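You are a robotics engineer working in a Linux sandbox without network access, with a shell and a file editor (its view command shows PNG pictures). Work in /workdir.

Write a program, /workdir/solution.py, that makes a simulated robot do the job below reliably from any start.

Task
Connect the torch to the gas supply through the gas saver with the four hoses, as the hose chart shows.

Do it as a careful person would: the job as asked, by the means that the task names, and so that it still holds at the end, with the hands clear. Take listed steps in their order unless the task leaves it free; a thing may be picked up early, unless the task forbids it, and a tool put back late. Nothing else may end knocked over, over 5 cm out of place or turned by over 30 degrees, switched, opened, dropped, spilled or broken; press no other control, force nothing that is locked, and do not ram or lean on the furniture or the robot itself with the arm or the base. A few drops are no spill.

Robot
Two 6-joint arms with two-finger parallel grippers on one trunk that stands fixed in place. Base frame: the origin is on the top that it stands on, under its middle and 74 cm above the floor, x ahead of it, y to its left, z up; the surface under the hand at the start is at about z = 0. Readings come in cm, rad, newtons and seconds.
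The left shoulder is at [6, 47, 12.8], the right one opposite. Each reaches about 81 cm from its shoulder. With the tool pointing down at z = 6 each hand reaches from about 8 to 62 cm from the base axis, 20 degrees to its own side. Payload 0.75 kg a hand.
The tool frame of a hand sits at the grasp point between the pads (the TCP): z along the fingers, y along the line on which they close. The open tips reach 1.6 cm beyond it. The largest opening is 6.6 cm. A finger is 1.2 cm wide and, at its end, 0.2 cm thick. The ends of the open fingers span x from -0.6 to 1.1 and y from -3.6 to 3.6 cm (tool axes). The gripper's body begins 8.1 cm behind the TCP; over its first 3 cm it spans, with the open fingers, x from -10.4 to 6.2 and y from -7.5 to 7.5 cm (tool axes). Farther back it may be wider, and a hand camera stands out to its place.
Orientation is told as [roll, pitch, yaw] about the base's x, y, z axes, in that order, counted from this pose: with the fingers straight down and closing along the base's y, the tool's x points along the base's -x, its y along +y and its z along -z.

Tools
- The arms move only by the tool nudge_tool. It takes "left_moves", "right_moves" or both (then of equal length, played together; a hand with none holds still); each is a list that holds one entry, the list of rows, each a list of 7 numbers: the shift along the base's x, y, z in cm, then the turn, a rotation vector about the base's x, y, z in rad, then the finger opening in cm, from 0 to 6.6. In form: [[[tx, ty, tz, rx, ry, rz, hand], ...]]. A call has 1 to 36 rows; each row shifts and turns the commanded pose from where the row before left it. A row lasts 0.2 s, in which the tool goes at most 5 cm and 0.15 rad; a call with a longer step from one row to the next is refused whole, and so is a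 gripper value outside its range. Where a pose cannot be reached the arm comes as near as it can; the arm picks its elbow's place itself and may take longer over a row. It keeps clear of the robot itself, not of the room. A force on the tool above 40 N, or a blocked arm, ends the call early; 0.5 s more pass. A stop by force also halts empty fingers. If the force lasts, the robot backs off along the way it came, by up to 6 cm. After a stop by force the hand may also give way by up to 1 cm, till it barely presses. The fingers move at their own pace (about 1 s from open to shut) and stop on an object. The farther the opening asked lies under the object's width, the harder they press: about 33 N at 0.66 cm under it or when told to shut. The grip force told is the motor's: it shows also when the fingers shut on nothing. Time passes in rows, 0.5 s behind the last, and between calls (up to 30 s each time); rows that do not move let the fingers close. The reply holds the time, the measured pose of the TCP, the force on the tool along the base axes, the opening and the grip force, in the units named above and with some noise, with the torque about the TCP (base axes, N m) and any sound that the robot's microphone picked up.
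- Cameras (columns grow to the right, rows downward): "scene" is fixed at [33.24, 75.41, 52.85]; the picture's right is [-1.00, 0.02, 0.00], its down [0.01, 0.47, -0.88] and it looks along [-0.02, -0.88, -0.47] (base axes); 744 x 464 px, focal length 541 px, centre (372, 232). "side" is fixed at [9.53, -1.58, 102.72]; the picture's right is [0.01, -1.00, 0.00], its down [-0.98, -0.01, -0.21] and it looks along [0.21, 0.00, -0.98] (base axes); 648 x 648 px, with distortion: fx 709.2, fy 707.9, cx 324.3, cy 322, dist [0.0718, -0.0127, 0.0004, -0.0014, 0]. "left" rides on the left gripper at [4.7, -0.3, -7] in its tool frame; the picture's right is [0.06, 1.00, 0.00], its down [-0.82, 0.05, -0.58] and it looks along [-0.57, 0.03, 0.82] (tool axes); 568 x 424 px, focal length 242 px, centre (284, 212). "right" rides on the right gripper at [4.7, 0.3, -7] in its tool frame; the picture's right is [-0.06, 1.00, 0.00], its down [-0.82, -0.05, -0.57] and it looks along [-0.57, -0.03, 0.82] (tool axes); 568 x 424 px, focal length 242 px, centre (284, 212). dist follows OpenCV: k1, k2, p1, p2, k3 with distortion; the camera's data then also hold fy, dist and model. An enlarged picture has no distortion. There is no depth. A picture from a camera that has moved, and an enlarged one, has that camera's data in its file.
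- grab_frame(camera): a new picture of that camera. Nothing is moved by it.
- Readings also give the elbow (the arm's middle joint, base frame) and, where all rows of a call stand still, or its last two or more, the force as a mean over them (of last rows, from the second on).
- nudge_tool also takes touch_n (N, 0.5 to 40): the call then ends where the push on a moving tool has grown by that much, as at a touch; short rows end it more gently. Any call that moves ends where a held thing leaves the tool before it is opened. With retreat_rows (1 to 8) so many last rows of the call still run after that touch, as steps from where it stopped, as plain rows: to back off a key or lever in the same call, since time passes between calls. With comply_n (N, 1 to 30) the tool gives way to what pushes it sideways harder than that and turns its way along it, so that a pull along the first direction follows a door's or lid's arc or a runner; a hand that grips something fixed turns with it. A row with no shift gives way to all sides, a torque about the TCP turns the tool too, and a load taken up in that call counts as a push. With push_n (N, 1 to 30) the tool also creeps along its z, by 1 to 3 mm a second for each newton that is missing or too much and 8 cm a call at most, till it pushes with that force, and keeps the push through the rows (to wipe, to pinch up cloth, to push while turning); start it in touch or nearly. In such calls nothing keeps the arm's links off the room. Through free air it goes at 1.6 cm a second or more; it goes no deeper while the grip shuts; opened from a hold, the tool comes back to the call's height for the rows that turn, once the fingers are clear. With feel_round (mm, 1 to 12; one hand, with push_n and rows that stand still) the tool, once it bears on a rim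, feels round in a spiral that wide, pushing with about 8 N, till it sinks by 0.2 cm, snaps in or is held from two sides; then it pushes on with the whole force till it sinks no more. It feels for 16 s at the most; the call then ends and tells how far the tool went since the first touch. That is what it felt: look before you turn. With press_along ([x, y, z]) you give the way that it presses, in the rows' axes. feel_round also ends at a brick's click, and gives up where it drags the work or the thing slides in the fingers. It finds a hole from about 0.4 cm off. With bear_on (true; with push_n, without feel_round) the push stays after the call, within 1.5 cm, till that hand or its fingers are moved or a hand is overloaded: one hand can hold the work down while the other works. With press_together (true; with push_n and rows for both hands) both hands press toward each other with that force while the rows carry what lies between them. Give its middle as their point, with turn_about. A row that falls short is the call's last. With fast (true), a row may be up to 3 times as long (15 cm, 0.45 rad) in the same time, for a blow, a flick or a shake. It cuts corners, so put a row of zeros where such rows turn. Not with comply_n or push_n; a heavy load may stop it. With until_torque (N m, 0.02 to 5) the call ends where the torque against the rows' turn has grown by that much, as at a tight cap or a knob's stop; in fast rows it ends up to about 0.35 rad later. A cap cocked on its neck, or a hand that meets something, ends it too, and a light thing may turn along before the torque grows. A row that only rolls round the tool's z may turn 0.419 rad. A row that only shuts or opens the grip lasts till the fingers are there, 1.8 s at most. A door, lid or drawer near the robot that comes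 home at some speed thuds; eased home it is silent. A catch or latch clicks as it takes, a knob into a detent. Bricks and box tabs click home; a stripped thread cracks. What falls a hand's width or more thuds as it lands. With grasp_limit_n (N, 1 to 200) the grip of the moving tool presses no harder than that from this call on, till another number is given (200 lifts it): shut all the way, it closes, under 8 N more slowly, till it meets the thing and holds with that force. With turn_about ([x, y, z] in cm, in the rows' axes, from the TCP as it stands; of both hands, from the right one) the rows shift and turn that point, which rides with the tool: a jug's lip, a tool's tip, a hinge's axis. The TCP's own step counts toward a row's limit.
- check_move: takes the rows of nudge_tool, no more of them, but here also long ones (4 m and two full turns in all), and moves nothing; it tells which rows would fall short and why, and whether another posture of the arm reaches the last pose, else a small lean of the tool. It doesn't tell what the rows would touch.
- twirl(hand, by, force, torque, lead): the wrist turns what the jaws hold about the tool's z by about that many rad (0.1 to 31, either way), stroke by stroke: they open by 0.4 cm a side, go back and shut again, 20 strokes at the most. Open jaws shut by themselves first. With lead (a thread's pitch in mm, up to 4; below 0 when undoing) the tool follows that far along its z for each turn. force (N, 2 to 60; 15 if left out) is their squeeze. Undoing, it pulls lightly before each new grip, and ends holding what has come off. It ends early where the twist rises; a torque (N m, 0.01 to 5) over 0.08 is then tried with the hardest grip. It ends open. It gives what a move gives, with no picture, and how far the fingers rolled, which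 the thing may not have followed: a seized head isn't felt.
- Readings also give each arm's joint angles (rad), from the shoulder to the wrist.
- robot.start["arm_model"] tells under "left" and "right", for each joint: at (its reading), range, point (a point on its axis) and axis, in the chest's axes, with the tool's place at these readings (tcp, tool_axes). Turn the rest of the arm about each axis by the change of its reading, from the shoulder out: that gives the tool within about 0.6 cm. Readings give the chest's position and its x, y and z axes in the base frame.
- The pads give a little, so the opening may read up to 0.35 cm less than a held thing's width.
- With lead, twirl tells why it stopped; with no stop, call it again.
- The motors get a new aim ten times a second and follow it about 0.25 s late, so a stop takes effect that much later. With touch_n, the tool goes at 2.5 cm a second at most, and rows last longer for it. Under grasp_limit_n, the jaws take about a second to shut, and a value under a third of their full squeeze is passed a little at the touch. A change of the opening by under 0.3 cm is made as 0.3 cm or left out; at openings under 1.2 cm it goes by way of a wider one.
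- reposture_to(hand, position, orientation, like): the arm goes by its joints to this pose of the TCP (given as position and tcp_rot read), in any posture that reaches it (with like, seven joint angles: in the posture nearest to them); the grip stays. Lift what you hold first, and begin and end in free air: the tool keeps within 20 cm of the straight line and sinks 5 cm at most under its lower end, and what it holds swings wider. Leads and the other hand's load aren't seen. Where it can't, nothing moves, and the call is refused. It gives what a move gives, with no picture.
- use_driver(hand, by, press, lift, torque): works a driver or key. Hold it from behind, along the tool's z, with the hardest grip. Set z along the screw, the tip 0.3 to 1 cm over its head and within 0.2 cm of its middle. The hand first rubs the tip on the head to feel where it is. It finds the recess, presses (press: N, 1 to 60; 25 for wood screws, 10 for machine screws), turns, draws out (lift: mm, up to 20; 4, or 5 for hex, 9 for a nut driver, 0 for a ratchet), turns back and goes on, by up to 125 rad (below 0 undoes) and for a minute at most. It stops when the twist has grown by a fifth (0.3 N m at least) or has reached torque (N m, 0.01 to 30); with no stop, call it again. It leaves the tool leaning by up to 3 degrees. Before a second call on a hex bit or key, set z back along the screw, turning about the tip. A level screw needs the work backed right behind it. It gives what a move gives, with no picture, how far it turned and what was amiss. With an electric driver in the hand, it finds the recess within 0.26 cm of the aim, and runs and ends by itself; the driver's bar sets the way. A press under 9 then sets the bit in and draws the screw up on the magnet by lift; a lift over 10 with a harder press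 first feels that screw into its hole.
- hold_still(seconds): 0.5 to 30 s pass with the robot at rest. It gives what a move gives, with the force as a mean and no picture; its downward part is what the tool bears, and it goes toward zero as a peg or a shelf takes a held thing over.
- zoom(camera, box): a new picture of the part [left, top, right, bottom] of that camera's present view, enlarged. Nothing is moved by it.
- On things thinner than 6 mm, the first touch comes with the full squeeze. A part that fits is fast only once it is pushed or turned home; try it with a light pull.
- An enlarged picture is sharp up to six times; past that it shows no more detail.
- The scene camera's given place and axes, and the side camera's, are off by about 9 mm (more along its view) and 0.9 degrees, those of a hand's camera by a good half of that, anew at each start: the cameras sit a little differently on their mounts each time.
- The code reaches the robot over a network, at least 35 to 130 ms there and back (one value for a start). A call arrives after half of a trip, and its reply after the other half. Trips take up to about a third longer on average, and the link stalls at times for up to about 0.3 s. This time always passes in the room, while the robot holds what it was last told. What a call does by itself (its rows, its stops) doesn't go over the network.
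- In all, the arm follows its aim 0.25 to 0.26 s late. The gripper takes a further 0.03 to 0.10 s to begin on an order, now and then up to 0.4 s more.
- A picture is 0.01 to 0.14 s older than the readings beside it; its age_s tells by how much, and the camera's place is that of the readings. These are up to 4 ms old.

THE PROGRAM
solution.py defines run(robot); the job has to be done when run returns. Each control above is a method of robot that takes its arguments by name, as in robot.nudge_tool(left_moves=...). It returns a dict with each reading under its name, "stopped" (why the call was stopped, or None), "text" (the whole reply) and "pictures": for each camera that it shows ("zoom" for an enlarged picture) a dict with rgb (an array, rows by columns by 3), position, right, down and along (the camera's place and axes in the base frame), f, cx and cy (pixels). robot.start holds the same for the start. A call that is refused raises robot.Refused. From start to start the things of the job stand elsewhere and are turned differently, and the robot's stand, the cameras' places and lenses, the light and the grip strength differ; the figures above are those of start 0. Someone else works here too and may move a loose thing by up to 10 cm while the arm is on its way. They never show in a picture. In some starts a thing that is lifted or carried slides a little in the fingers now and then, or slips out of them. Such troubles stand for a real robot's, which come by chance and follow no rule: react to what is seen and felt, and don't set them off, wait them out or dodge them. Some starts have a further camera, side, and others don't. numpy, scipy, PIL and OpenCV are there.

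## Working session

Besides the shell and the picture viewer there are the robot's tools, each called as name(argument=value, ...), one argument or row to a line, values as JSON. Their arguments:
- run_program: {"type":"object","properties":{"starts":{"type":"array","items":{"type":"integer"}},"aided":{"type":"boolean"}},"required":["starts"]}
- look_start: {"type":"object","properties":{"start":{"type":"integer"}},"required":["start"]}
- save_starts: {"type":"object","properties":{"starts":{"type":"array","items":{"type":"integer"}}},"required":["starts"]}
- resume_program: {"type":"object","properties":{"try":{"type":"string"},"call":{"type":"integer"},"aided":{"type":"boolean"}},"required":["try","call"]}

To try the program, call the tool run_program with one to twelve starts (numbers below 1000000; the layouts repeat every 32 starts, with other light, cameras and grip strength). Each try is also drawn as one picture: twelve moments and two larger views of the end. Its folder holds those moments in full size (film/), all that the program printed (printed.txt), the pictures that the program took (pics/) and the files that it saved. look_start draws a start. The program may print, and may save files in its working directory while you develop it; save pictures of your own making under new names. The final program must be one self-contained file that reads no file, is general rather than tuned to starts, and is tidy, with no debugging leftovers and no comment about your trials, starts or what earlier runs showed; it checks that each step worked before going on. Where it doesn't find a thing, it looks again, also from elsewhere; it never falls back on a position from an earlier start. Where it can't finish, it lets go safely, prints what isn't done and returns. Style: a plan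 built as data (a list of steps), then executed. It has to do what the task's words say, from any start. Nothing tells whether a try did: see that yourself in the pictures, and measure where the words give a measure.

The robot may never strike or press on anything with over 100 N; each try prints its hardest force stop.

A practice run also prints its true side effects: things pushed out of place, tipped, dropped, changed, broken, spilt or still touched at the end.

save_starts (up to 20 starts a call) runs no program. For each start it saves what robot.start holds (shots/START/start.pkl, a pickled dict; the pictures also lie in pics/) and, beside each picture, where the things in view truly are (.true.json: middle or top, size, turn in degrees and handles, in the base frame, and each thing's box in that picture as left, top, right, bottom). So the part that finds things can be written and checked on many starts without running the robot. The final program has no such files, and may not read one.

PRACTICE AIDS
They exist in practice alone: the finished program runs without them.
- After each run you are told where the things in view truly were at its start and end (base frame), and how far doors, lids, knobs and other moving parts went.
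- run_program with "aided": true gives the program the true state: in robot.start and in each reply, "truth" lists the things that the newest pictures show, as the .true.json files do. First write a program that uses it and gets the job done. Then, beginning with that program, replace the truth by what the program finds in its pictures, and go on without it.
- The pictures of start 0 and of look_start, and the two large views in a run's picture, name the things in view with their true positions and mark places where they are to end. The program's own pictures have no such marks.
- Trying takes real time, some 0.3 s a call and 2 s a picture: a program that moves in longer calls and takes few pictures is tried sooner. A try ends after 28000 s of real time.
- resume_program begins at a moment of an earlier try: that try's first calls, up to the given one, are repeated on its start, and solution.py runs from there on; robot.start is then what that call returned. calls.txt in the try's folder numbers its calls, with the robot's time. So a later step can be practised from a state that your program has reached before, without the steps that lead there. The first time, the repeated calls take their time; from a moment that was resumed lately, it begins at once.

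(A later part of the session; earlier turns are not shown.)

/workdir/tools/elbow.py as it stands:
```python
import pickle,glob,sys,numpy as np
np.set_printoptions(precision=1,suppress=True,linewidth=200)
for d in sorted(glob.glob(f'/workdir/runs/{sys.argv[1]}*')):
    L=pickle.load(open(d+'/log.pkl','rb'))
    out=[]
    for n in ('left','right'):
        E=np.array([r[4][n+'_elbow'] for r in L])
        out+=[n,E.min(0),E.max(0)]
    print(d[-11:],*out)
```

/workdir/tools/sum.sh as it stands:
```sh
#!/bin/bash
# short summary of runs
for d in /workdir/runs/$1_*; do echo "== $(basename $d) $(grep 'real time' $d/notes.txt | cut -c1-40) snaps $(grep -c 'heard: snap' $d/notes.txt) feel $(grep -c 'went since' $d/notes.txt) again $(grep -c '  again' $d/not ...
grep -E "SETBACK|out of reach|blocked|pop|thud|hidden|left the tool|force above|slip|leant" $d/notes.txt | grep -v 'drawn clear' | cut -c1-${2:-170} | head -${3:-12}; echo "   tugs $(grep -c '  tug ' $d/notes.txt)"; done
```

run_program(
  starts=[16,24,25,30,31,1,4,6,7,8,10,11],
)

```text
start 16: the program ran to its end; ended at 1065 s after 710 calls; force stops 0; side effects: none; picture: runs/021_start16/film.png
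truly, at the start (base frame, cm): blue hose middle [26.3, 19.9, 0.5]; blue hose plug middle [35.7, 35.5, 0.9], turned -77.0 degrees; blue hose plug middle [41.5, 9.7, 0.9], turned -78.0 degrees; red hose middle [27.9, 7.8, 0.8]; red hose plug middle [36.3, 15.6, 0.9], turned -84.0 degrees; red hose plug middle [37.7, 3.9, 0.9], turned -70.0 degrees; blue hose middle [24.7, -12.8, 0.5]; blue hose plug middle [38.9, -1.9, 0.9], turned -98.0 degrees; blue hose plug middle [35.3, -27.1, 0.9], turned -98.0 degrees; red hose middle [41.2, -16.2, 0.5]; red hose plug middle [53.0, -16.0, 0.9], turned -127.0 degrees; red hose plug middle [44.3, -27.6, 0.9], turned -127.0 degrees; hose chart middle [67.2, 2.8, 14.8], turned -92.0 degrees; scrap tray middle [33.0, 54.0, 1.5], turned -90.0 degrees
truly, at the end (base frame, cm): blue hose middle [35.0, 21.3, 2.3]; blue hose plug middle [47.2, 34.5, 4.5], turned -90.0 degrees; blue hose plug middle [47.2, 8.1, 4.5], turned -91.0 degrees; red hose middle [38.0, 21.4, 3.7]; red hose plug middle [47.2, 28.5, 4.5], turned -90.0 degrees; red hose plug middle [47.3, 14.1, 4.5], turned -91.0 degrees; blue hose middle [35.0, -14.7, 2.3]; blue hose plug middle [47.2, -2.0, 4.5], turned -89.0 degrees; blue hose plug middle [47.3, -27.5, 4.5], turned -90.0 degrees; red hose middle [38.1, -15.3, 3.6]; red hose plug middle [47.3, -8.0, 4.5], turned -89.0 degrees; red hose plug middle [47.3, -22.5, 4.5], turned -90.0 degrees; scrap tray middle [33.0, 54.0, 1.5], turned -90.0 degrees
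Could not yet plug a hose into the blue socket of the gas saver OUT: the blue plug does not sit in the fingers as it should.
Could not yet plug a hose into the blue socket of the torch: the blue hose is not where it was seen.
Could not yet plug a hose into the blue socket of the gas saver OUT: the blue hose is not where it was seen.
Could not yet plug a hose into the blue socket of the torch: the blue hose is not where it was seen.
Could not yet plug a hose into the red socket of the gas saver OUT: its plug had to be drawn clear first.
The four hoses are connected and all plugs are latched.

start 24: the program ran to its end; ended at 923 s after 627 calls; force stops 0; side effects: none; picture: runs/021_start24/film.png
truly, at the start (base frame, cm): blue hose middle [23.5, 20.7, 0.5]; blue hose plug middle [34.8, 33.6, 0.9], turned -85.0 degrees; blue hose plug middle [37.2, 7.2, 0.9], turned -85.0 degrees; red hose middle [36.5, 22.7, 0.5]; red hose plug middle [42.2, 33.0, 0.9], turned -67.0 degrees; red hose plug middle [47.8, 19.6, 0.9], turned -67.0 degrees; blue hose middle [17.3, -8.5, 0.5]; blue hose plug middle [23.6, 8.2, 0.9], turned -66.0 degrees; blue hose plug middle [33.9, -15.1, 0.9], turned -66.0 degrees; red hose middle [39.0, -15.8, 0.5]; red hose plug middle [42.2, -5.1, 0.9], turned -60.0 degrees; red hose plug middle [49.5, -17.6, 0.9], turned -60.0 degrees; hose chart middle [66.8, 4.3, 14.8], turned -89.0 degrees
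truly, at the end (base frame, cm): blue hose middle [35.1, 22.7, 2.3]; blue hose plug middle [47.3, 34.5, 4.5], turned -90.0 degrees; blue hose plug middle [47.3, 8.0, 4.5], turned -91.0 degrees; red hose middle [38.0, 21.3, 3.8]; red hose plug middle [47.3, 28.5, 4.5], turned -90.0 degrees; red hose plug middle [47.3, 14.0, 4.5], turned -90.0 degrees; blue hose middle [35.1, -14.7, 2.3]; blue hose plug middle [47.3, -2.0, 4.5], turned -90.0 degrees; blue hose plug middle [47.3, -27.5, 4.5], turned -90.0 degrees; red hose middle [39.0, -15.6, 3.9]; red hose plug middle [47.3, -8.0, 4.5], turned -90.0 degrees; red hose plug middle [47.3, -22.5, 4.5], turned -90.0 degrees; scrap tray middle [33.0, 54.0, 1.5], turned -90.0 degrees
Could not yet plug a hose into the red socket of the gas saver IN: its plug had to be drawn clear first.
Could not yet plug a hose into the red socket of the torch: its plug had to be drawn clear first.
The four hoses are connected and all plugs are latched.

start 25: the program ran to its end; ended at 993 s after 667 calls; force stops 0; side effects: none; picture: runs/021_start25/film.png
truly, at the start (base frame, cm): blue hose middle [20.7, 10.3, 0.5]; blue hose plug middle [33.4, 23.5, 0.9], turned -90.0 degrees; blue hose plug middle [33.2, -3.0, 0.9], turned -90.0 degrees; red hose middle [35.1, 14.3, 0.5]; red hose plug middle [44.6, 21.3, 0.9], turned -92.0 degrees; red hose plug middle [44.2, 6.8, 0.9], turned -91.0 degrees; blue hose middle [36.3, -21.5, 0.5]; blue hose plug middle [42.5, -5.5, 0.9], turned -70.0 degrees; blue hose plug middle [51.2, -29.5, 0.9], turned -70.0 degrees; red hose middle [19.6, -16.1, 0.5]; red hose plug middle [27.2, -7.2, 0.9], turned -78.0 degrees; red hose plug middle [30.1, -21.4, 0.9], turned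 -78.0 degrees; hose chart middle [67.0, -5.8, 14.8], turned -89.0 degrees
truly, at the end (base frame, cm): blue hose middle [35.0, 11.1, 2.3]; blue hose plug middle [47.3, 24.5, 4.5], turned -90.0 degrees; blue hose plug middle [47.2, -2.0, 4.5], turned -89.0 degrees; red hose middle [38.1, 11.3, 3.6]; red hose plug middle [47.3, 18.5, 4.5], turned -90.0 degrees; red hose plug middle [47.3, 4.0, 4.5], turned -91.0 degrees; blue hose middle [36.1, -24.9, 2.3]; blue hose plug middle [47.3, -12.0, 4.5], turned -90.0 degrees; blue hose plug middle [47.3, -37.5, 4.5], turned -90.0 degrees; red hose middle [38.1, -25.4, 3.7]; red hose plug middle [47.3, -18.0, 4.5], turned -90.0 degrees; red hose plug middle [47.3, -32.5, 4.5], turned -89.0 degrees; scrap tray middle [33.0, 44.0, 1.5], turned -90.0 degrees; new diaphragm middle [24.0, 55.0, 0.9], turned -90.0 degrees; brown diaphragm middle [41.0, 55.0, 0.9], turned -90.0 degrees
Could not yet plug a hose into the red socket of the supply: its plug had to be drawn clear first.
Could not yet plug a hose into the blue socket of the torch: its plug had to be drawn clear first.
Could not yet plug a hose into the blue socket of the torch: its plug had to be drawn clear first.
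The four hoses are connected and all plugs are latched.

start 30: the program ran to its end; ended at 814 s after 585 calls; force stops 0; side effects: none; picture: runs/021_start30/film.png
truly, at the start (base frame, cm): blue hose middle [31.9, 8.1, 0.5]; blue hose plug middle [46.1, 19.5, 0.9], turned -98.0 degrees; blue hose plug middle [42.5, -6.8, 0.9], turned -98.0 degrees; red hose middle [32.5, 12.1, 0.5]; red hose plug middle [44.2, 12.4, 0.9], turned -127.0 degrees; red hose plug middle [35.6, 0.7, 0.9], turned -126.0 degrees; blue hose middle [26.6, -27.5, 0.5]; blue hose plug middle [41.7, -18.0, 0.9], turned -103.0 degrees; blue hose plug middle [35.9, -42.8, 0.9], turned -103.0 degrees; red hose middle [35.7, -35.2, 1.0]; red hose plug middle [44.9, -28.6, 0.9], turned -90.0 degrees; red hose plug middle [45.0, -43.1, 0.9], turned -90.0 degrees; hose chart middle [66.2, -12.4, 14.8], turned -86.0 degrees; scrap tray middle [33.0, 39.0, 1.5], turned -90.0 degrees
truly, at the end (base frame, cm): blue hose middle [35.0, 6.3, 2.2]; blue hose plug middle [47.3, 19.5, 4.5], turned -90.0 degrees; blue hose plug middle [47.3, -7.0, 4.5], turned -90.0 degrees; red hose middle [38.0, 6.3, 3.8]; red hose plug middle [47.3, 13.5, 4.5], turned -91.0 degrees; red hose plug middle [47.3, -1.0, 4.5], turned -89.0 degrees; blue hose middle [35.0, -29.8, 2.3]; blue hose plug middle [47.3, -17.0, 4.5], turned -89.0 degrees; blue hose plug middle [47.3, -42.5, 4.5], turned -90.0 degrees; red hose middle [38.0, -29.7, 4.4]; red hose plug middle [47.2, -23.0, 4.5], turned -89.0 degrees; red hose plug middle [47.3, -37.5, 4.5], turned -90.0 degrees; scrap tray middle [33.0, 39.0, 1.5], turned -90.0 degrees; brown diaphragm middle [41.0, 50.0, 0.9], turned -90.0 degrees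; hose chart middle [66.2, -12.4, 14.8], turned -86.0 degrees
Could not yet plug a hose into the blue socket of the supply: its plug had to be drawn clear first.
The four hoses are connected and all plugs are latched.

start 31: the program ran to its end; ended at 769 s after 533 calls; force stops 0; side effects: none; picture: runs/021_start31/film.png
truly, at the start (base frame, cm): blue hose middle [28.4, 10.0, 0.9]; blue hose plug middle [40.9, 24.2, 0.9], turned -82.0 degrees; blue hose plug middle [41.0, -2.2, 0.9], turned -85.0 degrees; red hose middle [26.4, 6.2, 0.5]; red hose plug middle [32.1, 16.3, 0.9], turned -67.0 degrees; red hose plug middle [37.6, 3.9, 0.9], turned -62.0 degrees; blue hose middle [30.5, -23.4, 0.5]; blue hose plug middle [44.8, -12.6, 0.9], turned -99.0 degrees; blue hose plug middle [40.9, -37.8, 0.9], turned -98.0 degrees; red hose middle [25.0, -23.3, 1.3]; red hose plug middle [35.0, -17.9, 0.9], turned -99.0 degrees; red hose plug middle [33.7, -30.5, 0.9], turned -90.0 degrees; hose chart middle [66.7, -4.2, 14.8], turned -91.0 degrees
truly, at the end (base frame, cm): blue hose middle [35.0, 11.3, 2.3]; blue hose plug middle [47.3, 24.5, 4.5], turned -90.0 degrees; blue hose plug middle [47.3, -2.0, 4.5], turned -90.0 degrees; red hose middle [38.1, 11.4, 3.6]; red hose plug middle [47.3, 18.5, 4.5], turned -90.0 degrees; red hose plug middle [47.3, 4.1, 4.5], turned -91.0 degrees; blue hose middle [35.0, -24.7, 2.3]; blue hose plug middle [47.3, -12.0, 4.5], turned -90.0 degrees; blue hose plug middle [47.3, -37.5, 4.5], turned -90.0 degrees; red hose middle [38.1, -25.3, 3.7]; red hose plug middle [47.3, -18.0, 4.5], turned -89.0 degrees; red hose plug middle [47.3, -32.5, 4.5], turned -90.0 degrees; scrap tray middle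 [33.0, 44.0, 1.5], turned -90.0 degrees; new diaphragm middle [24.0, 55.0, 0.9], turned -90.0 degrees; brown diaphragm middle [41.0, 55.0, 0.9], turned -90.0 degrees
The four hoses are connected and all plugs are latched.

start 1: the program ran to its end; ended at 846 s after 559 calls; force stops 0; side effects: none; picture: runs/021_start1/film.png
truly, at the start (base frame, cm): blue hose middle [28.5, 18.5, 0.5]; blue hose plug middle [43.0, 29.6, 0.9], turned -99.0 degrees; blue hose plug middle [38.8, 3.5, 0.9], turned -99.0 degrees; red hose middle [25.7, 10.0, 0.9]; red hose plug middle [37.1, 11.3, 0.9], turned -123.0 degrees; red hose plug middle [29.8, -1.2, 0.9], turned -123.0 degrees; blue hose middle [24.1, -19.7, 0.5]; blue hose plug middle [37.2, -7.5, 0.9], turned -93.0 degrees; blue hose plug middle [36.0, -33.0, 0.9], turned -93.0 degrees; red hose middle [24.8, -19.8, 0.5]; red hose plug middle [33.4, -11.9, 0.9], turned -85.0 degrees; red hose plug middle [34.6, -26.4, 0.9], turned -85.0 degrees; hose chart middle [65.8, 3.2, 14.8], turned -87.0 degrees
truly, at the end (base frame, cm): blue hose middle [35.0, 16.5, 2.2]; blue hose plug middle [47.3, 29.5, 4.5], turned -89.0 degrees; blue hose plug middle [47.2, 3.1, 4.5], turned -91.0 degrees; red hose middle [38.0, 16.3, 3.6]; red hose plug middle [47.2, 23.5, 4.5], turned -90.0 degrees; red hose plug middle [47.3, 9.0, 4.5], turned -90.0 degrees; blue hose middle [35.0, -19.7, 2.3]; blue hose plug middle [47.3, -7.0, 4.5], turned -89.0 degrees; blue hose plug middle [47.2, -32.5, 4.5], turned -90.0 degrees; red hose middle [38.1, -20.3, 3.7]; red hose plug middle [47.3, -13.0, 4.5], turned -90.0 degrees; red hose plug middle [47.3, -27.5, 4.5], turned -89.0 degrees; scrap tray middle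 [33.0, 49.0, 1.5], turned -90.0 degrees; brown diaphragm middle [41.0, 60.0, 0.9], turned -90.0 degrees
The four hoses are connected and all plugs are latched.

start 4: the program ran to its end; ended at 1227 s after 879 calls; force stops 0; side effects: none; picture: runs/021_start4/film.png
truly, at the start (base frame, cm): blue hose middle [19.1, 20.9, 0.7]; blue hose plug middle [30.0, 35.1, 0.9], turned -85.0 degrees; blue hose plug middle [33.3, 9.1, 0.9], turned -86.0 degrees; red hose middle [28.2, 9.7, 0.5]; red hose plug middle [37.1, 17.3, 0.9], turned -87.0 degrees; red hose plug middle [37.8, 2.8, 0.9], turned -88.0 degrees; blue hose middle [24.5, -11.4, 0.5]; blue hose plug middle [40.1, -2.1, 0.9], turned -101.0 degrees; blue hose plug middle [33.4, -26.3, 0.9], turned -102.0 degrees; red hose middle [24.3, -10.7, 0.5]; red hose plug middle [35.4, -8.0, 0.9], turned -117.0 degrees; red hose plug middle [30.0, -21.5, 0.9], turned -118.0 degrees; hose chart middle [62.5, 4.3, 14.8], turned -91.0 degrees; scrap tray middle [28.0, 54.0, 1.5], turned -90.0 degrees
truly, at the end (base frame, cm): blue hose middle [29.9, 21.7, 3.0]; blue hose plug middle [42.3, 34.5, 4.5], turned -90.0 degrees; blue hose plug middle [42.3, 8.0, 4.5], turned -91.0 degrees; red hose middle [28.6, 17.0, 5.1]; red hose plug middle [29.4, 13.8, 0.9], turned 49.0 degrees; red hose plug middle [42.3, 14.0, 4.5], turned -90.0 degrees; blue hose middle [30.0, -14.8, 2.6]; blue hose plug middle [42.3, -2.0, 4.5], turned -90.0 degrees; blue hose plug middle [42.3, -27.5, 4.5], turned -90.0 degrees; red hose middle [24.3, -10.7, 0.5]; red hose plug middle [35.4, -8.0, 0.9], turned -117.0 degrees; red hose plug middle [30.0, -21.5, 0.9], turned -117.0 degrees; scrap tray middle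 [28.0, 54.0, 1.5], turned -90.0 degrees
rch: the red hose is not seen.
Could not yet plug a hose into the red socket of the supply: the red hose is not seen.
Could not yet plug a hose into the red socket of the gas saver OUT: the red hose is not seen.
Could not yet plug a hose into the red socket of the torch: the red hose is not seen.
Could not yet plug a hose into the red socket of the supply: the red hose is not seen.
Could not yet plug a hose into the red socket of the gas saver OUT: the red hose is not seen.
Could not yet plug a hose into the red socket of the torch: the red hose is not seen.
Could not yet plug a hose into the red socket of the supply: the red hose is not seen.
Could not yet plug a hose into the red socket of the gas saver OUT: the red hose is not seen.
Could not yet plug a hose into the red socket of the torch: the red hose is not seen.
Could not yet plug a hose into the red socket of the supply: the red hose is not seen.
Could not yet plug a hose into the red socket of the gas saver OUT: the red hose is not seen.
Could not yet plug a hose into the red socket of the torch: the red hose is not seen.
Could not yet plug a hose into the red socket of the supply: the red hose is not seen.
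Could not yet plug a hose into the red socket of the gas saver OUT: the red hose is not seen.
Could not yet plug a hose into the red socket of the torch: the red hose is not seen.
Could not yet plug a hose into the red socket of the supply: the red hose is not seen.
Could not yet plug a hose into the red socket of the gas saver OUT: the red hose is not seen.
Could not yet plug a hose into the red socket of the torch: the red hose is not seen.
Could not yet plug a hose into the red socket of the supply: the red hose is not seen.
Could not yet plug a hose into the red socket of the gas saver OUT: the red hose is not seen.
Could not yet plug a hose into the red socket of the torch: the red hose is not seen.
Could not yet plug a hose into the red socket of the supply: the red hose is not seen.
Could not yet plug a hose into the red socket of the gas saver OUT: the red hose is not seen.
Could not yet plug a hose into the red socket of the torch: the red hose is not seen.
Not done: plug a hose into the red socket of the supply; plug a hose into the red socket of the gas saver OUT; plug a hose into the red socket of the torch; see a hose run from the red socket of the supply to the red socket of the gas saver IN; see a hose run from the red socket of the gas saver OUT to the red socket of the torch.

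start 6: the program ran to its end; ended at 807 s after 564 calls; force stops 0; side effects: none; picture: runs/021_start6/film.png
truly, at the start (base frame, cm): blue hose middle [23.0, 24.0, 0.5]; blue hose plug middle [36.2, 36.5, 0.9], turned -93.0 degrees; blue hose plug middle [34.9, 10.1, 0.9], turned -93.0 degrees; red hose middle [17.7, 8.7, 0.8]; red hose plug middle [25.2, 17.9, 1.0], turned -75.0 degrees; red hose plug middle [28.2, 4.7, 0.9], turned -71.0 degrees; blue hose middle [17.4, -11.5, 0.5]; blue hose plug middle [32.5, -1.8, 0.9], turned -103.0 degrees; blue hose plug middle [26.8, -26.7, 0.9], turned -103.0 degrees; red hose middle [23.4, -19.9, 0.5]; red hose plug middle [30.1, -11.3, 0.9], turned -71.0 degrees; red hose plug middle [34.8, -25.0, 0.9], turned -71.0 degrees; hose chart middle [60.1, 1.5, 14.8], turned -85.0 degrees; scrap tray middle [28.0, 54.0, 1.5], turned -90.0 degrees
truly, at the end (base frame, cm): blue hose middle [30.0, 21.3, 2.3]; blue hose plug middle [42.3, 34.5, 4.5], turned -90.0 degrees; blue hose plug middle [42.2, 8.1, 4.5], turned -91.0 degrees; red hose middle [33.0, 21.4, 3.8]; red hose plug middle [42.3, 28.5, 4.5], turned -91.0 degrees; red hose plug middle [42.3, 14.1, 4.5], turned -91.0 degrees; blue hose middle [30.0, -14.6, 2.3]; blue hose plug middle [42.3, -2.0, 4.5], turned -90.0 degrees; blue hose plug middle [42.2, -27.5, 4.5], turned -90.0 degrees; red hose middle [33.2, -14.2, 3.2]; red hose plug middle [42.3, -8.0, 4.5], turned -89.0 degrees; red hose plug middle [42.3, -22.5, 4.5], turned -90.0 degrees; scrap tray middle [28.0, 54.0, 1.5], turned -90.0 degrees
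The four hoses are connected and all plugs are latched.

start 7: the program ran to its end; ended at 849 s after 608 calls; force stops 0; side effects: none; picture: runs/021_start7/film.png
truly, at the start (base frame, cm): blue hose middle [23.4, 18.1, 0.5]; blue hose plug middle [36.8, 30.5, 0.9], turned -94.0 degrees; blue hose plug middle [35.0, 4.0, 0.9], turned -94.0 degrees; red hose middle [28.9, 13.6, 0.5]; red hose plug middle [35.4, 23.4, 0.9], turned -71.0 degrees; red hose plug middle [40.0, 9.6, 0.9], turned -71.0 degrees; blue hose middle [21.5, -17.9, 0.5]; blue hose plug middle [34.5, -5.0, 0.9], turned -89.0 degrees; blue hose plug middle [33.4, -31.3, 0.9], turned -93.0 degrees; red hose middle [37.8, -13.4, 0.5]; red hose plug middle [45.6, -4.7, 0.9], turned -79.0 degrees; red hose plug middle [48.2, -18.9, 0.9], turned -80.0 degrees; hose chart middle [65.8, -0.1, 14.8], turned -87.0 degrees
truly, at the end (base frame, cm): blue hose middle [35.0, 16.3, 2.3]; blue hose plug middle [47.3, 29.5, 4.5], turned -90.0 degrees; blue hose plug middle [47.3, 3.1, 4.5], turned -91.0 degrees; red hose middle [38.1, 16.4, 3.6]; red hose plug middle [47.3, 23.6, 4.5], turned -91.0 degrees; red hose plug middle [47.3, 9.0, 4.5], turned -90.0 degrees; blue hose middle [35.0, -19.8, 2.2]; blue hose plug middle [47.3, -7.0, 4.5], turned -89.0 degrees; blue hose plug middle [47.3, -32.5, 4.5], turned -89.0 degrees; red hose middle [38.1, -20.2, 3.5]; red hose plug middle [47.3, -13.0, 4.5], turned -90.0 degrees; red hose plug middle [47.3, -27.5, 4.5], turned -90.0 degrees; scrap tray middle [33.0, 49.0, 1.5], turned -90.0 degrees; brown diaphragm middle [41.0, 60.0, 0.9], turned -90.0 degrees
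Could not yet plug a hose into the red socket of the torch: its plug had to be drawn clear first.
The four hoses are connected and all plugs are latched.

start 8: the program ran to its end; ended at 1009 s after 722 calls; force stops 0; side effects: none; picture: runs/021_start8/film.png
truly, at the start (base frame, cm): blue hose middle [24.8, 19.7, 0.7]; blue hose plug middle [40.0, 30.3, 0.9], turned -98.0 degrees; blue hose plug middle [34.1, 3.5, 0.9], turned -106.0 degrees; red hose middle [22.7, 15.5, 0.8]; red hose plug middle [30.5, 24.5, 0.9], turned -76.0 degrees; red hose plug middle [32.9, 10.8, 0.9], turned -74.0 degrees; blue hose middle [22.7, -23.8, 0.5]; blue hose plug middle [32.6, -8.9, 0.9], turned -79.0 degrees; blue hose plug middle [37.5, -33.9, 0.9], turned -79.0 degrees; red hose middle [29.5, -16.3, 1.3]; red hose plug middle [40.0, -9.8, 0.9], turned -100.0 degrees; red hose plug middle [37.5, -24.1, 0.9], turned -100.0 degrees; hose chart middle [61.2, -7.5, 14.8], turned -89.0 degrees
truly, at the end (base frame, cm): blue hose middle [30.4, 19.5, 2.6]; blue hose plug middle [42.3, 29.5, 4.5], turned -90.0 degrees; blue hose plug middle [43.3, 5.7, 1.5], turned -93.0 degrees; red hose middle [33.0, 16.1, 4.2]; red hose plug middle [42.3, 23.5, 4.5], turned -90.0 degrees; red hose plug middle [42.2, 9.0, 4.5], turned -90.0 degrees; blue hose middle [30.0, -19.8, 2.3]; blue hose plug middle [42.3, -7.0, 4.5], turned -89.0 degrees; blue hose plug middle [42.3, -32.5, 4.5], turned -90.0 degrees; red hose middle [33.1, -21.2, 4.5]; red hose plug middle [42.3, -13.0, 4.5], turned -90.0 degrees; red hose plug middle [42.3, -27.5, 4.5], turned -90.0 degrees; scrap tray middle [28.0, 49.0, 1.5], turned -90.0 degrees; hose chart middle [61.2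, -7.5, 14.8], turned -89.0 degrees
Could not yet plug a hose into the blue socket of the supply: its plug had to be drawn clear first.
Could not yet plug a hose into the blue socket of the gas saver IN: its plug had to be drawn clear first.
Could not yet plug a hose into the blue socket of the gas saver IN: its plug had to be drawn clear first.
Could not yet plug a hose into the blue socket of the gas saver IN: its plug had to be drawn clear first.
Could not yet plug a hose into the blue socket of the gas saver IN: the blue hose is not where it was seen.
Could not yet plug a hose into the blue socket of the gas saver IN: the blue hose is not where it was seen.
Could not yet plug a hose into the blue socket of the gas saver IN: its plug had to be drawn clear first.
Could not yet plug a hose into the blue socket of the gas saver IN: its plug had to be drawn clear first.
Could not yet plug a hose into the blue socket of the gas saver IN: the blue hose is not where it was seen.
Could not yet plug a hose into the blue socket of the gas saver IN: the blue hose is not where it was seen.
Not done: plug a hose into the blue socket of the gas saver IN; see a hose run from the blue socket of the supply to the blue socket of the gas saver IN.

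start 10: the program ran to its end; ended at 803 s after 548 calls; force stops 0; side effects: none; picture: runs/021_start10/film.png
truly, at the start (base frame, cm): blue hose middle [26.5, 20.6, 0.5]; blue hose plug middle [39.2, 33.7, 0.9], turned -91.0 degrees; blue hose plug middle [38.8, 7.2, 0.9], turned -91.0 degrees; red hose middle [32.2, 18.3, 0.5]; red hose plug middle [37.9, 28.6, 0.9], turned -67.0 degrees; red hose plug middle [43.6, 15.2, 0.9], turned -67.0 degrees; blue hose middle [22.7, -14.5, 0.5]; blue hose plug middle [34.7, -1.2, 0.9], turned -88.0 degrees; blue hose plug middle [35.7, -26.7, 0.9], turned -88.0 degrees; red hose middle [31.5, -17.2, 0.5]; red hose plug middle [37.7, -7.2, 0.9], turned -70.0 degrees; red hose plug middle [42.7, -20.9, 0.9], turned -70.0 degrees; hose chart middle [65.1, 7.5, 14.8], turned -95.0 degrees; scrap tray middle [33.0, 54.0, 1.5], turned -90.0 degrees
truly, at the end (base frame, cm): blue hose middle [35.0, 21.3, 2.3]; blue hose plug middle [47.3, 34.5, 4.5], turned -90.0 degrees; blue hose plug middle [47.3, 8.1, 4.5], turned -91.0 degrees; red hose middle [38.0, 21.4, 3.8]; red hose plug middle [47.3, 28.5, 4.5], turned -90.0 degrees; red hose plug middle [47.3, 14.1, 4.5], turned -91.0 degrees; blue hose middle [35.0, -14.7, 2.3]; blue hose plug middle [47.3, -2.0, 4.5], turned -89.0 degrees; blue hose plug middle [47.3, -27.5, 4.5], turned -90.0 degrees; red hose middle [38.1, -15.3, 3.8]; red hose plug middle [47.3, -8.0, 4.5], turned -90.0 degrees; red hose plug middle [47.3, -22.5, 4.5], turned -89.0 degrees; scrap tray middle [33.0, 54.0, 1.5], turned -90.0 degrees
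The four hoses are connected and all plugs are latched.

start 11: the program ran to its end; ended at 892 s after 602 calls; force stops 0; side effects: none; picture: runs/021_start11/film.png
truly, at the start (base frame, cm): blue hose middle [25.4, 18.4, 0.5]; blue hose plug middle [39.5, 29.9, 0.9], turned -97.0 degrees; blue hose plug middle [36.2, 3.7, 0.9], turned -97.0 degrees; red hose middle [31.1, 15.2, 0.5]; red hose plug middle [40.2, 22.7, 0.9], turned -89.0 degrees; red hose plug middle [40.6, 8.2, 0.9], turned -89.0 degrees; blue hose middle [26.2, -17.9, 0.5]; blue hose plug middle [39.0, -5.5, 0.9], turned -92.0 degrees; blue hose plug middle [38.5, -31.0, 0.9], turned -92.0 degrees; red hose middle [23.1, -13.9, 0.9]; red hose plug middle [28.8, -3.4, 0.9], turned -66.0 degrees; red hose plug middle [34.6, -17.5, 0.9], turned -70.0 degrees; hose chart middle [62.1, -2.3, 14.8], turned -88.0 degrees; scrap tray middle [28.0, 49.0, 1.5], turned -90.0 degrees
truly, at the end (base frame, cm): blue hose middle [30.0, 16.2, 2.3]; blue hose plug middle [42.3, 29.5, 4.5], turned -90.0 degrees; blue hose plug middle [42.2, 3.0, 4.5], turned -91.0 degrees; red hose middle [33.0, 16.3, 3.6]; red hose plug middle [42.3, 23.6, 4.5], turned -91.0 degrees; red hose plug middle [42.2, 9.0, 4.5], turned -91.0 degrees; blue hose middle [30.1, -19.8, 2.3]; blue hose plug middle [42.3, -7.0, 4.5], turned -90.0 degrees; blue hose plug middle [42.3, -32.5, 4.5], turned -90.0 degrees; red hose middle [33.0, -20.2, 3.9]; red hose plug middle [42.3, -13.0, 4.5], turned -90.0 degrees; red hose plug middle [42.2, -27.5, 4.5], turned -90.0 degrees; scrap tray middle [28.0, 49.0, 1.5], turned -90.0 degrees; new diaphragm middle [19.0, 60.0, 0.9], turned -90.0 degrees
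Could not yet plug a hose into the red socket of the supply: its plug had to be drawn clear first.
Could not yet plug a hose into the blue socket of the supply: its plug had to be drawn clear first.
The four hoses are connected and all plugs are latched.
```

```bash
cd /workdir; sed -i "s/grep -c 'again'/grep -c '  again'/; s/|slip\"/|slip|leant\"/; s/'  tug'/'  tug '/" tools/sum.sh; tools/sum.sh 021; python tools/elbow.py 021
```

```text
== 021_start1 [559] real time 1100.9 cpu 67.75 snaps 8 feel 8 again 0 depth 1.32 1.42 
   tugs 0
== 021_start10 [548] real time 1039.82 cpu 67.08 snaps 8 feel 8 again 0 depth 1.4 1.44 
   tugs 0
== 021_start11 [602] real time 1122.69 cpu 75.49 snaps 8 feel 8 again 0 depth 1.31 1.44 
   tugs 2
== 021_start16 [710] real time 1470.12 cpu 92.1 snaps 8 feel 10 again 0 depth 1.38 1.43 
[416] SETBACK plug a hose into the blue socket of the gas saver OUT the blue plug does not sit in the fingers as it should
[437] SETBACK plug a hose into the blue socket of the torch the blue hose is not where it was seen
[455] SETBACK plug a hose into the blue socket of the gas saver OUT the blue hose is not where it was seen
[473] SETBACK plug a hose into the blue socket of the torch the blue hose is not where it was seen
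   tugs 1
== 021_start24 [627] real time 1157.89 cpu 77.98 snaps 8 feel 8 again 0 depth 1.41 1.44 
[364]       * 515.7 ["left hand out of reach, approached as far as the arm can: row 1 (row 1: the arm can't take that pose from this posture; short by 0.0 cm and 0.052 ra
   tugs 2
== 021_start25 [667] real time 1363.45 cpu 82.9 snaps 8 feel 8 again 0 depth 1.38 1.55 
[328]       * 472.4 ["right hand out of reach, approached as far as the arm can: row 1 (row 1: the arm can't take that pose from this posture; short by 0.0 cm and 0.087 r
   tugs 3
== 021_start30 [585] real time 1124.54 cpu 70.07 snaps 8 feel 8 again 0 depth 1.39 1.44 
   tugs 1
== 021_start31 [533] real time 963.54 cpu 67.38 snaps 8 feel 8 again 0 depth 1.4 1.44 
   tugs 0
== 021_start4 [879] real time 1601.3 cpu 175.66 snaps 5 feel 5 again 0 depth 1.4 1.43 
[464] SETBACK plug a hose into the red socket of the supply the red hose is not seen
[480] SETBACK plug a hose into the red socket of the torch the red hose is not seen
[496] SETBACK plug a hose into the red socket of the supply the red hose is not seen
[512] SETBACK plug a hose into the red socket of the gas saver OUT the red hose is not seen
[526] SETBACK plug a hose into the red socket of the torch the red hose is not seen
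[542] SETBACK plug a hose into the red socket of the supply the red hose is not seen
[558] SETBACK plug a hose into the red socket of the gas saver OUT the red hose is not seen
[572] SETBACK plug a hose into the red socket of the torch the red hose is not seen
[588] SETBACK plug a hose into the red socket of the supply the red hose is not seen
[604] SETBACK plug a hose into the red socket of the gas saver OUT the red hose is not seen
[618] SETBACK plug a hose into the red socket of the torch the red hose is not seen
[634] SETBACK plug a hose into the red socket of the supply the red hose is not seen
   tugs 3
== 021_start6 [564] real time 1065.52 cpu 60.76 snaps 8 feel 8 again 0 depth 1.36 1.53 
   tugs 0
== 021_start7 [608] real time 1152.08 cpu 68.77 snaps 8 feel 8 again 0 depth 1.38 1.55 
   tugs 1
== 021_start8 [722] real time 1327.54 cpu 105.16 snaps 7 feel 7 again 0 depth 1.35 1.43 
[531]       * 733.5 ['stopped in row 6 (left hand): the held thing left the tool; the commanded pose is now the measured one']
[557]       * 771.6 ['stopped in row 5 (left hand): the held thing left the tool; the commanded pose is now the measured one']
[577] SETBACK plug a hose into the blue socket of the gas saver IN the blue hose is not where it was seen
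[595] SETBACK plug a hose into the blue socket of the gas saver IN the blue hose is not where it was seen
[619]       * 861.8 ['stopped in row 7 (left hand): the held thing left the tool; the commanded pose is now the measured one']
[665] SETBACK plug a hose into the blue socket of the gas saver IN the blue hose is not where it was seen
[683] SETBACK plug a hose into the blue socket of the gas saver IN the blue hose is not where it was seen
   tugs 10
/021_start1 left [ 3.4 26.9 30.6] [22.7 48.7 43.4] right [  3.9 -48.9  29.6] [ 22.5 -25.3  43.4]
021_start10 left [-1.1 24.2 29.6] [23.3 48.9 43.4] right [  4.3 -48.4  28.5] [ 23.8 -24.8  43.4]
021_start11 left [ 3.9 24.8 30.9] [20.5 49.  43.4] right [  3.  -48.9  30.6] [ 18.7 -24.7  43.4]
021_start16 left [ 2.9 24.1 28.6] [22.8 49.2 43.4] right [  3.8 -48.9  28.5] [ 23.1 -24.8  43.4]
021_start24 left [ 3.2 24.7 29.1] [21.9 49.2 43.4] right [  4.2 -48.5  29.9] [ 23.3 -24.7  43.4]
021_start25 left [ 3.2 26.2 31.1] [21.3 49.4 43.3] right [  1.6 -49.   29.5] [ 23.3 -24.9  43.4]
021_start30 left [ 3.6 25.6 30.7] [20.5 48.8 43.3] right [ -1.8 -49.1  27.6] [ 22.9 -22.7  43.4]
021_start31 left [ 4.4 25.8 29.9] [22.8 48.3 43.4] right [  0.4 -49.   29.8] [ 23.2 -25.6  43.4]
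/021_start4 left [-7.1 23.6 29.9] [19.  50.1 43.4] right [  3.3 -49.3  29.3] [ 20.3 -23.5  43.4]
/021_start6 left [-5.8 24.5 31.2] [20.4 49.2 43.4] right [  4.1 -49.2  30.2] [ 20.1 -24.2  43.4]
/021_start7 left [ 3.9 25.7 30.2] [22.6 48.7 43.4] right [  3.9 -48.7  31.2] [ 21.4 -26.   43.4]
/021_start8 left [ 3.5 23.1 28.8] [19.5 49.  43.4] right [  3.7 -48.6  30.3] [ 19.1 -24.2  43.4]
```

```bash
cd /workdir; wc -l prog/*.py; cat prog/0_base.py prog/1_find.py
```

```text
  163 prog/0_base.py
  109 prog/1_find.py
  166 prog/2_fit.py
  177 prog/3_hand.py
  256 prog/4_bench.py
  254 prog/5_work.py
  107 prog/6_plan.py
   47 prog/9_debug.py
 1279 total
"""Connects the torch to the gas supply through the gas saver with the four hoses.

The hand cameras find the sockets and the plugs and follow each hose from end to end. Each plug is taken by its
hexagon, brought before its socket by sight, felt into the bore and pushed till it clicks. Lengths are in cm.
"""
import itertools
from dataclasses import dataclass, field
from functools import cached_property, partial
from typing import Callable

import cv2
import numpy as np
from scipy.ndimage import gaussian_filter1d
from scipy.optimize import least_squares
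from scipy.spatial.transform import Rotation

X, Y, Z = np.eye(3)

# The pairs of sockets from left to right, and which of them the hose chart joins, like colour to like.
PORTS = ('supply', 'gas saver IN', 'gas saver OUT', 'torch')
CHART = (('supply', 'gas saver IN'), ('gas saver OUT', 'torch'))
COLOURS = ('red', 'blue')

# A plug's frame lies in the middle of its coloured hexagon, a socket's in its face; x runs the way the plug goes in.
HEX_R, BODY_END, NUT_END, TIP_END, FERRULE_R, FERRULE_END, HOSE_R = 1.0, 1.05, 1.95, 3.35, 0.56, -2.25, 0.45
BORE_R, RING_R, BARREL_R, COLLAR_R, COLLAR_FRONT, COLLAR_BACK = 0.445, 0.513, 1.02, 1.145, 0.36, 1.15
PLUG_HEIGHT, SOCKET_HEIGHT, SUPPLY_HEIGHT = 0.87, 4.5, 15.5
HOME_DEPTH, LATCHED_DEPTH = 1.35, 1.2
HOSE_LENGTH = {'red': 28.7, 'blue': 46.3}

# How red, green and blue change from a part to what lies beside it.
TINT = {'red': np.array([0.63, -1.0, 0.37]), 'blue': np.array([-0.7, 0.0, 0.7])}
BRASS, LIGHT, ANY = np.array([0.5, 0.5, -1.0]), np.ones(3) / 3, np.zeros(3)

TOOL_DOWN = np.diag([-1.0, 1.0, -1.0])
PINCH = np.array([0.35, 0.0, 1.0])
TILT, TRAVEL_HEIGHT = 0.3, 12.5
WRIST_BACK, ARM_LINK, ARM_REACH, TRUNK_ROOM, WALL_BEYOND_ROW, SHOULDER_GIVE = 20.0, 30.2, 59.5, 20.5, 22.5, 0.14


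class Setback(Exception):
    """A step did not work out and has to be begun anew."""


# ---------------------------------------------------------------- geometry

def norm(v):
    return np.linalg.norm(v, axis=-1)


def unit(v):
    return v / np.maximum(norm(v)[..., None], 1e-9)


def turn(vector):
    return Rotation.from_rotvec(vector).as_matrix()


def turn_of(R):
    return Rotation.from_matrix(R).as_rotvec()


def swing(a, b):
    """The shortest turn that takes the direction a to the direction b."""
    across = np.cross(a, b)
    return turn(unit(across) * np.arctan2(norm(across), a @ b))


def tool(heading, tilt, roll=0.0):
    """The tool's axes with the fingers tilted forward along a heading and rolled about it."""
    return turn(Z * heading) @ turn(X * roll) @ turn(-Y * tilt) @ TOOL_DOWN


def grid(xs, ys, zs):
    return np.stack(np.meshgrid(xs, ys, zs), -1).reshape(-1, 3).astype(float)


class Pose:
    def __init__(self, p=(0, 0, 0), R=np.eye(3)):
        self.p, self.R = np.array(p, float), np.array(R, float)

    def __matmul__(self, other):
        return Pose(self.p + self.R @ other.p, self.R @ other.R)

    def inverse(self):
        return Pose(-self.p @ self.R, self.R.T)

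    def out(self, points):
        return self.p + points @ self.R.T

    def local(self, points):
        return (points - self.p) @ self.R

    def shifted(self, step):
        return Pose(self.p + step, self.R)

    def turned(self, R, about):
        return Pose(about + R @ (self.p - about), R @ self.R)

    def drawn_back(self, length):
        return self.shifted(-length * self.R[:, 2])

    def level(self):
        return Pose(self.p, turn(Z * self.heading))

    @property
    def axis(self):
        return self.R[:, 0]

    @property
    def heading(self):
        return np.arctan2(self.R[1, 0], self.R[0, 0])


# ---------------------------------------------------------------- pictures

def eye_of(picture):
    axes = np.array([picture['right'], picture['down'], picture['along']]).T
    return Pose(picture['position'], Rotation.from_matrix(axes).as_matrix())


class View:
    def __init__(self, picture, eye, balance):
        self.rgb = (np.asarray(picture['rgb']) * balance).astype(np.float32)
        self.eye, self.f, self.centre = eye, picture['f'], np.array([picture['cx'], picture['cy']])

    @cached_property
    def paints(self):
        """How red, blue and brassy each pixel is, from 0 to 1, and how light."""
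        r, g, b = np.moveaxis(cv2.GaussianBlur(self.rgb, (0, 0), 0.6), 2, 0)
        redness = (r - np.maximum(g, b)) / (r + 20)
        red = np.clip((redness - 0.25) / 0.15, 0, 1)
        blue = np.clip(((b - np.maximum(r, g)) / (b + 20) - 0.12) / 0.12, 0, 1)
        brass = np.clip(((np.minimum(r, g) - b) / (g + 20) - 0.1) / 0.12, 0, 1) * np.clip((0.55 - redness) / 0.12, 0, 1)
        glare = np.clip((g - 190) / 30, 0, 0.7)
        return {'red': red, 'blue': blue, 'brass': np.maximum(brass, glare), 'light': (r + g + b) / 3}

    def project(self, points):
        q = self.eye.local(points)
        return self.centre + self.f * q[..., :2] / np.maximum(q[..., 2:], 0.1)

    def ray(self, uv):
        return self.eye.R @ np.append((uv - self.centre) / self.f, 1)

    def depth(self, point):
        return self.eye.local(point)[2]

    def at_height(self, point, height):
        """The point at that height that lies in the same line of sight."""
        return self.eye.p + (point - self.eye.p) * (height - self.eye.p[2]) / (point[2] - self.eye.p[2])

    def shows(self, uv, margin=2):
        return ((uv > margin) & (uv < np.array(self.rgb.shape[1::-1]) - margin)).all(-1)

    def sample(self, uv, image):
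        flat = (uv - 0.5).astype(np.float32).reshape(-1, 1, 2)
        parts = [cv2.remap(image, part, None, cv2.INTER_LINEAR, borderMode=cv2.BORDER_REPLICATE)
                 for part in np.array_split(flat, 1 + len(flat) // 30000)]
        return np.concatenate(parts).reshape(uv.shape[:-1] + image.shape[2:])

    def paint(self, name, points):
        uv = self.project(points)
        return self.sample(uv, self.paints[name]) * self.shows(uv, 0)


# ---------------------------------------------------------------- finding things by their colours

def arc(x, radius, angles):
    return np.stack([x + 0 * angles, radius * np.sin(angles), radius * np.cos(angles)], 1)


def plug_likeness(mean, colour):
    along = [-0.6, 0, 0.6]
    body = np.minimum(*[mean(colour, grid(along, y, 0)) for y in (-0.7, 0.7)]) * mean(colour, grid(along, [-0.3, 0.3], 0.6))
    nut = mean('brass', grid([1.35, 1.7], [-0.6, 0, 0.6], 0.7))
    nipple = mean('brass', grid([2.7, 3.0], [-0.1, 0.1], 0.2))
    beside = mean(colour, grid(along, [-1.5, 1.5], 0))
    ferrule = mean(colour, grid([-1.6, -1.9], [-0.3, 0.3], 0.4))
    hose = mean(colour, grid([-2.9, -3.4, -3.9], [-0.2, 0, 0.2], 0))
    return body * np.sqrt(nut) * (1 - 0.4 * beside) * (1 - 0.4 * ferrule) * (0.3 + 0.55 * hose + 0.15 * nipple)


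def socket_likeness(mean, colour):
    around = np.arange(12) * np.pi / 6
    collar = mean(colour, arc(0.75, COLLAR_R, np.linspace(-1.1, 1.1, 7)))
    face = arc(0, 0.75, around)
    bore = 1 - mean('light', arc(0, 0.2, around[::3])) / (mean('light', face) + 1)
    return collar * (0.25 + 0.75 * mean('brass', face)) * np.clip(bore / 0.35, 0, 1)


def hose_likeness(mean, colour):
    along = np.linspace(-1, 1, 5)
    return mean(colour, grid(along, [-0.3, 0, 0.3], 0)) * (1 - mean(colour, grid(along, [-0.65, 0.65], 0)))


def search(view, likeness, colour, middle, reach, headings, least, coloured=0 * X):
    """The places round middle, at its height, where the picture is like the thing, as (likeness, pose), best first."""
    places = middle + grid(*[np.arange(-r, r + 0.01, 0.2) for r in reach], 0)
    places = places[view.paint(colour, places + coloured) > 0.6] if len(places) else places
    if not len(places):
        return []

    def mean(heading, name, points):
        return view.paint(name, places[:, None] + points @ turn(Z * heading).T).mean(1)

    scores, found = np.array([likeness(partial(mean, heading), colour) for heading in headings]), []
    while scores.max() > least:
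        near = norm(places - places[scores.max(0).argmax()]) < 1.8
        weight = np.maximum(scores - 0.85 * scores.max(), 0) * near
        heading = np.angle(weight.sum(1) @ np.exp(1j * np.array(headings)))
        found.append((scores.max(), Pose(weight.sum(0) @ places / weight.sum(), turn(Z * heading))))
        scores[:, near] = 0
    return found


def search_near(view, likeness, colour, pose, reach, least):
    """The thing that lies nearest to where it was expected, turned about the same way."""
    found = search(view, likeness, colour, pose.p, (reach, reach), pose.heading + np.linspace(-0.6, 0.6, 9), least)
    if not found:
        raise Setback(f'the {colour} hose is not where it was seen')
    return min(found, key=lambda hit: norm(hit[1].p - pose.p) - 2 * hit[0])[1]


def search_sockets(view, colour, middle, reach, least):
    return search(view, socket_likeness, colour, middle, reach, [0.0], least, np.array([0.75, 0, COLLAR_R]))


def search_pairs(view):
    """The pairs of a red and a blue socket in a picture from afar; the torch's knobs stand behind one such pair."""
    hits = [search_sockets(view, colour, np.array([48, 0, SOCKET_HEIGHT]), (22, 60), 0.22) for colour in COLOURS]
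    pairs = [dict(zip(COLOURS, (a, b))) for (a_score, a), (b_score, b) in itertools.product(*hits)
             if a_score * b_score > 0.18 and abs((a.p - b.p)[0]) < 2.5 and 3 < abs((a.p - b.p)[1]) < 8.3]
    kept = []
    for pair in sorted(pairs, key=lambda pair: pair['red'].p[0]):
        if all(abs((pair['red'].p - other['red'].p)[1]) > 9 for other in kept):
            kept.append(pair)
    return kept


def follow_hose(views, colour, start, ends):
    """Follows a hose back from the plug at start.

    Gives (cost, path, number of the end) of the best way to each of the ends that it meets. For a plug that is
    hidden, it adds ways that just have the hose's length, with None for the end.
    """
    step, bends, length = 0.7, np.linspace(-0.36, 0.36, 9), HOSE_LENGTH[colour]
    paths, heading, cost = start.out(FERRULE_END * X)[None, None], np.array([start.heading + np.pi]), np.zeros(1)
    best, open_ended = {}, []
    for count in range(1, int(1.3 * length / step)):
        parent = np.repeat(np.arange(len(cost)), len(bends))
        bend = np.tile(bends, len(cost))
        heading = heading[parent] + bend
        way = np.stack([np.cos(heading), np.sin(heading), 0 * heading], 1)
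        at = paths[parent, -1] + step * way
        at[:, 2] = HOSE_R
        own, other = (np.max([view.paint(name, at) for view in views], 0) for name in sorted(COLOURS, key=colour.__ne__))
        cost = cost[parent] + 1 - np.maximum(own, 0.75 * other) + 5 * bend ** 2
        order = np.argsort(cost)
        cells = np.round(np.c_[at[:, :2] / 0.3, heading / 0.2])[order] @ [1e6, 1e3, 1]
        kept = order[np.sort(np.unique(cells, return_index=True)[1])[:500]]
        paths = np.concatenate([paths[parent[kept]], at[kept, None]], 1)
        heading, way, cost = heading[kept], way[kept], cost[kept]
        if count == int(0.97 * length / step):
            for k in np.flatnonzero(cost < 9):
                if all(norm(paths[k, -1] - path[-1]) > 5 for _, path, _ in open_ended):
                    open_ended.append((cost[k] + 14, paths[k], None))
        for k, end in enumerate(ends):
            miss = norm((paths[:, -1] - end.out(FERRULE_END * X))[:, :2])
            total = cost + 3 * miss + 3 * (1 - way @ end.axis) + (11 * (count * step / length - 1)) ** 2 + 99 * (miss > 2)
            if total.min() < best.get(k, (25,))[0]:
                best[k] = (total.min(), paths[total.argmin()], k)
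    return [*best.values(), *open_ended]
```

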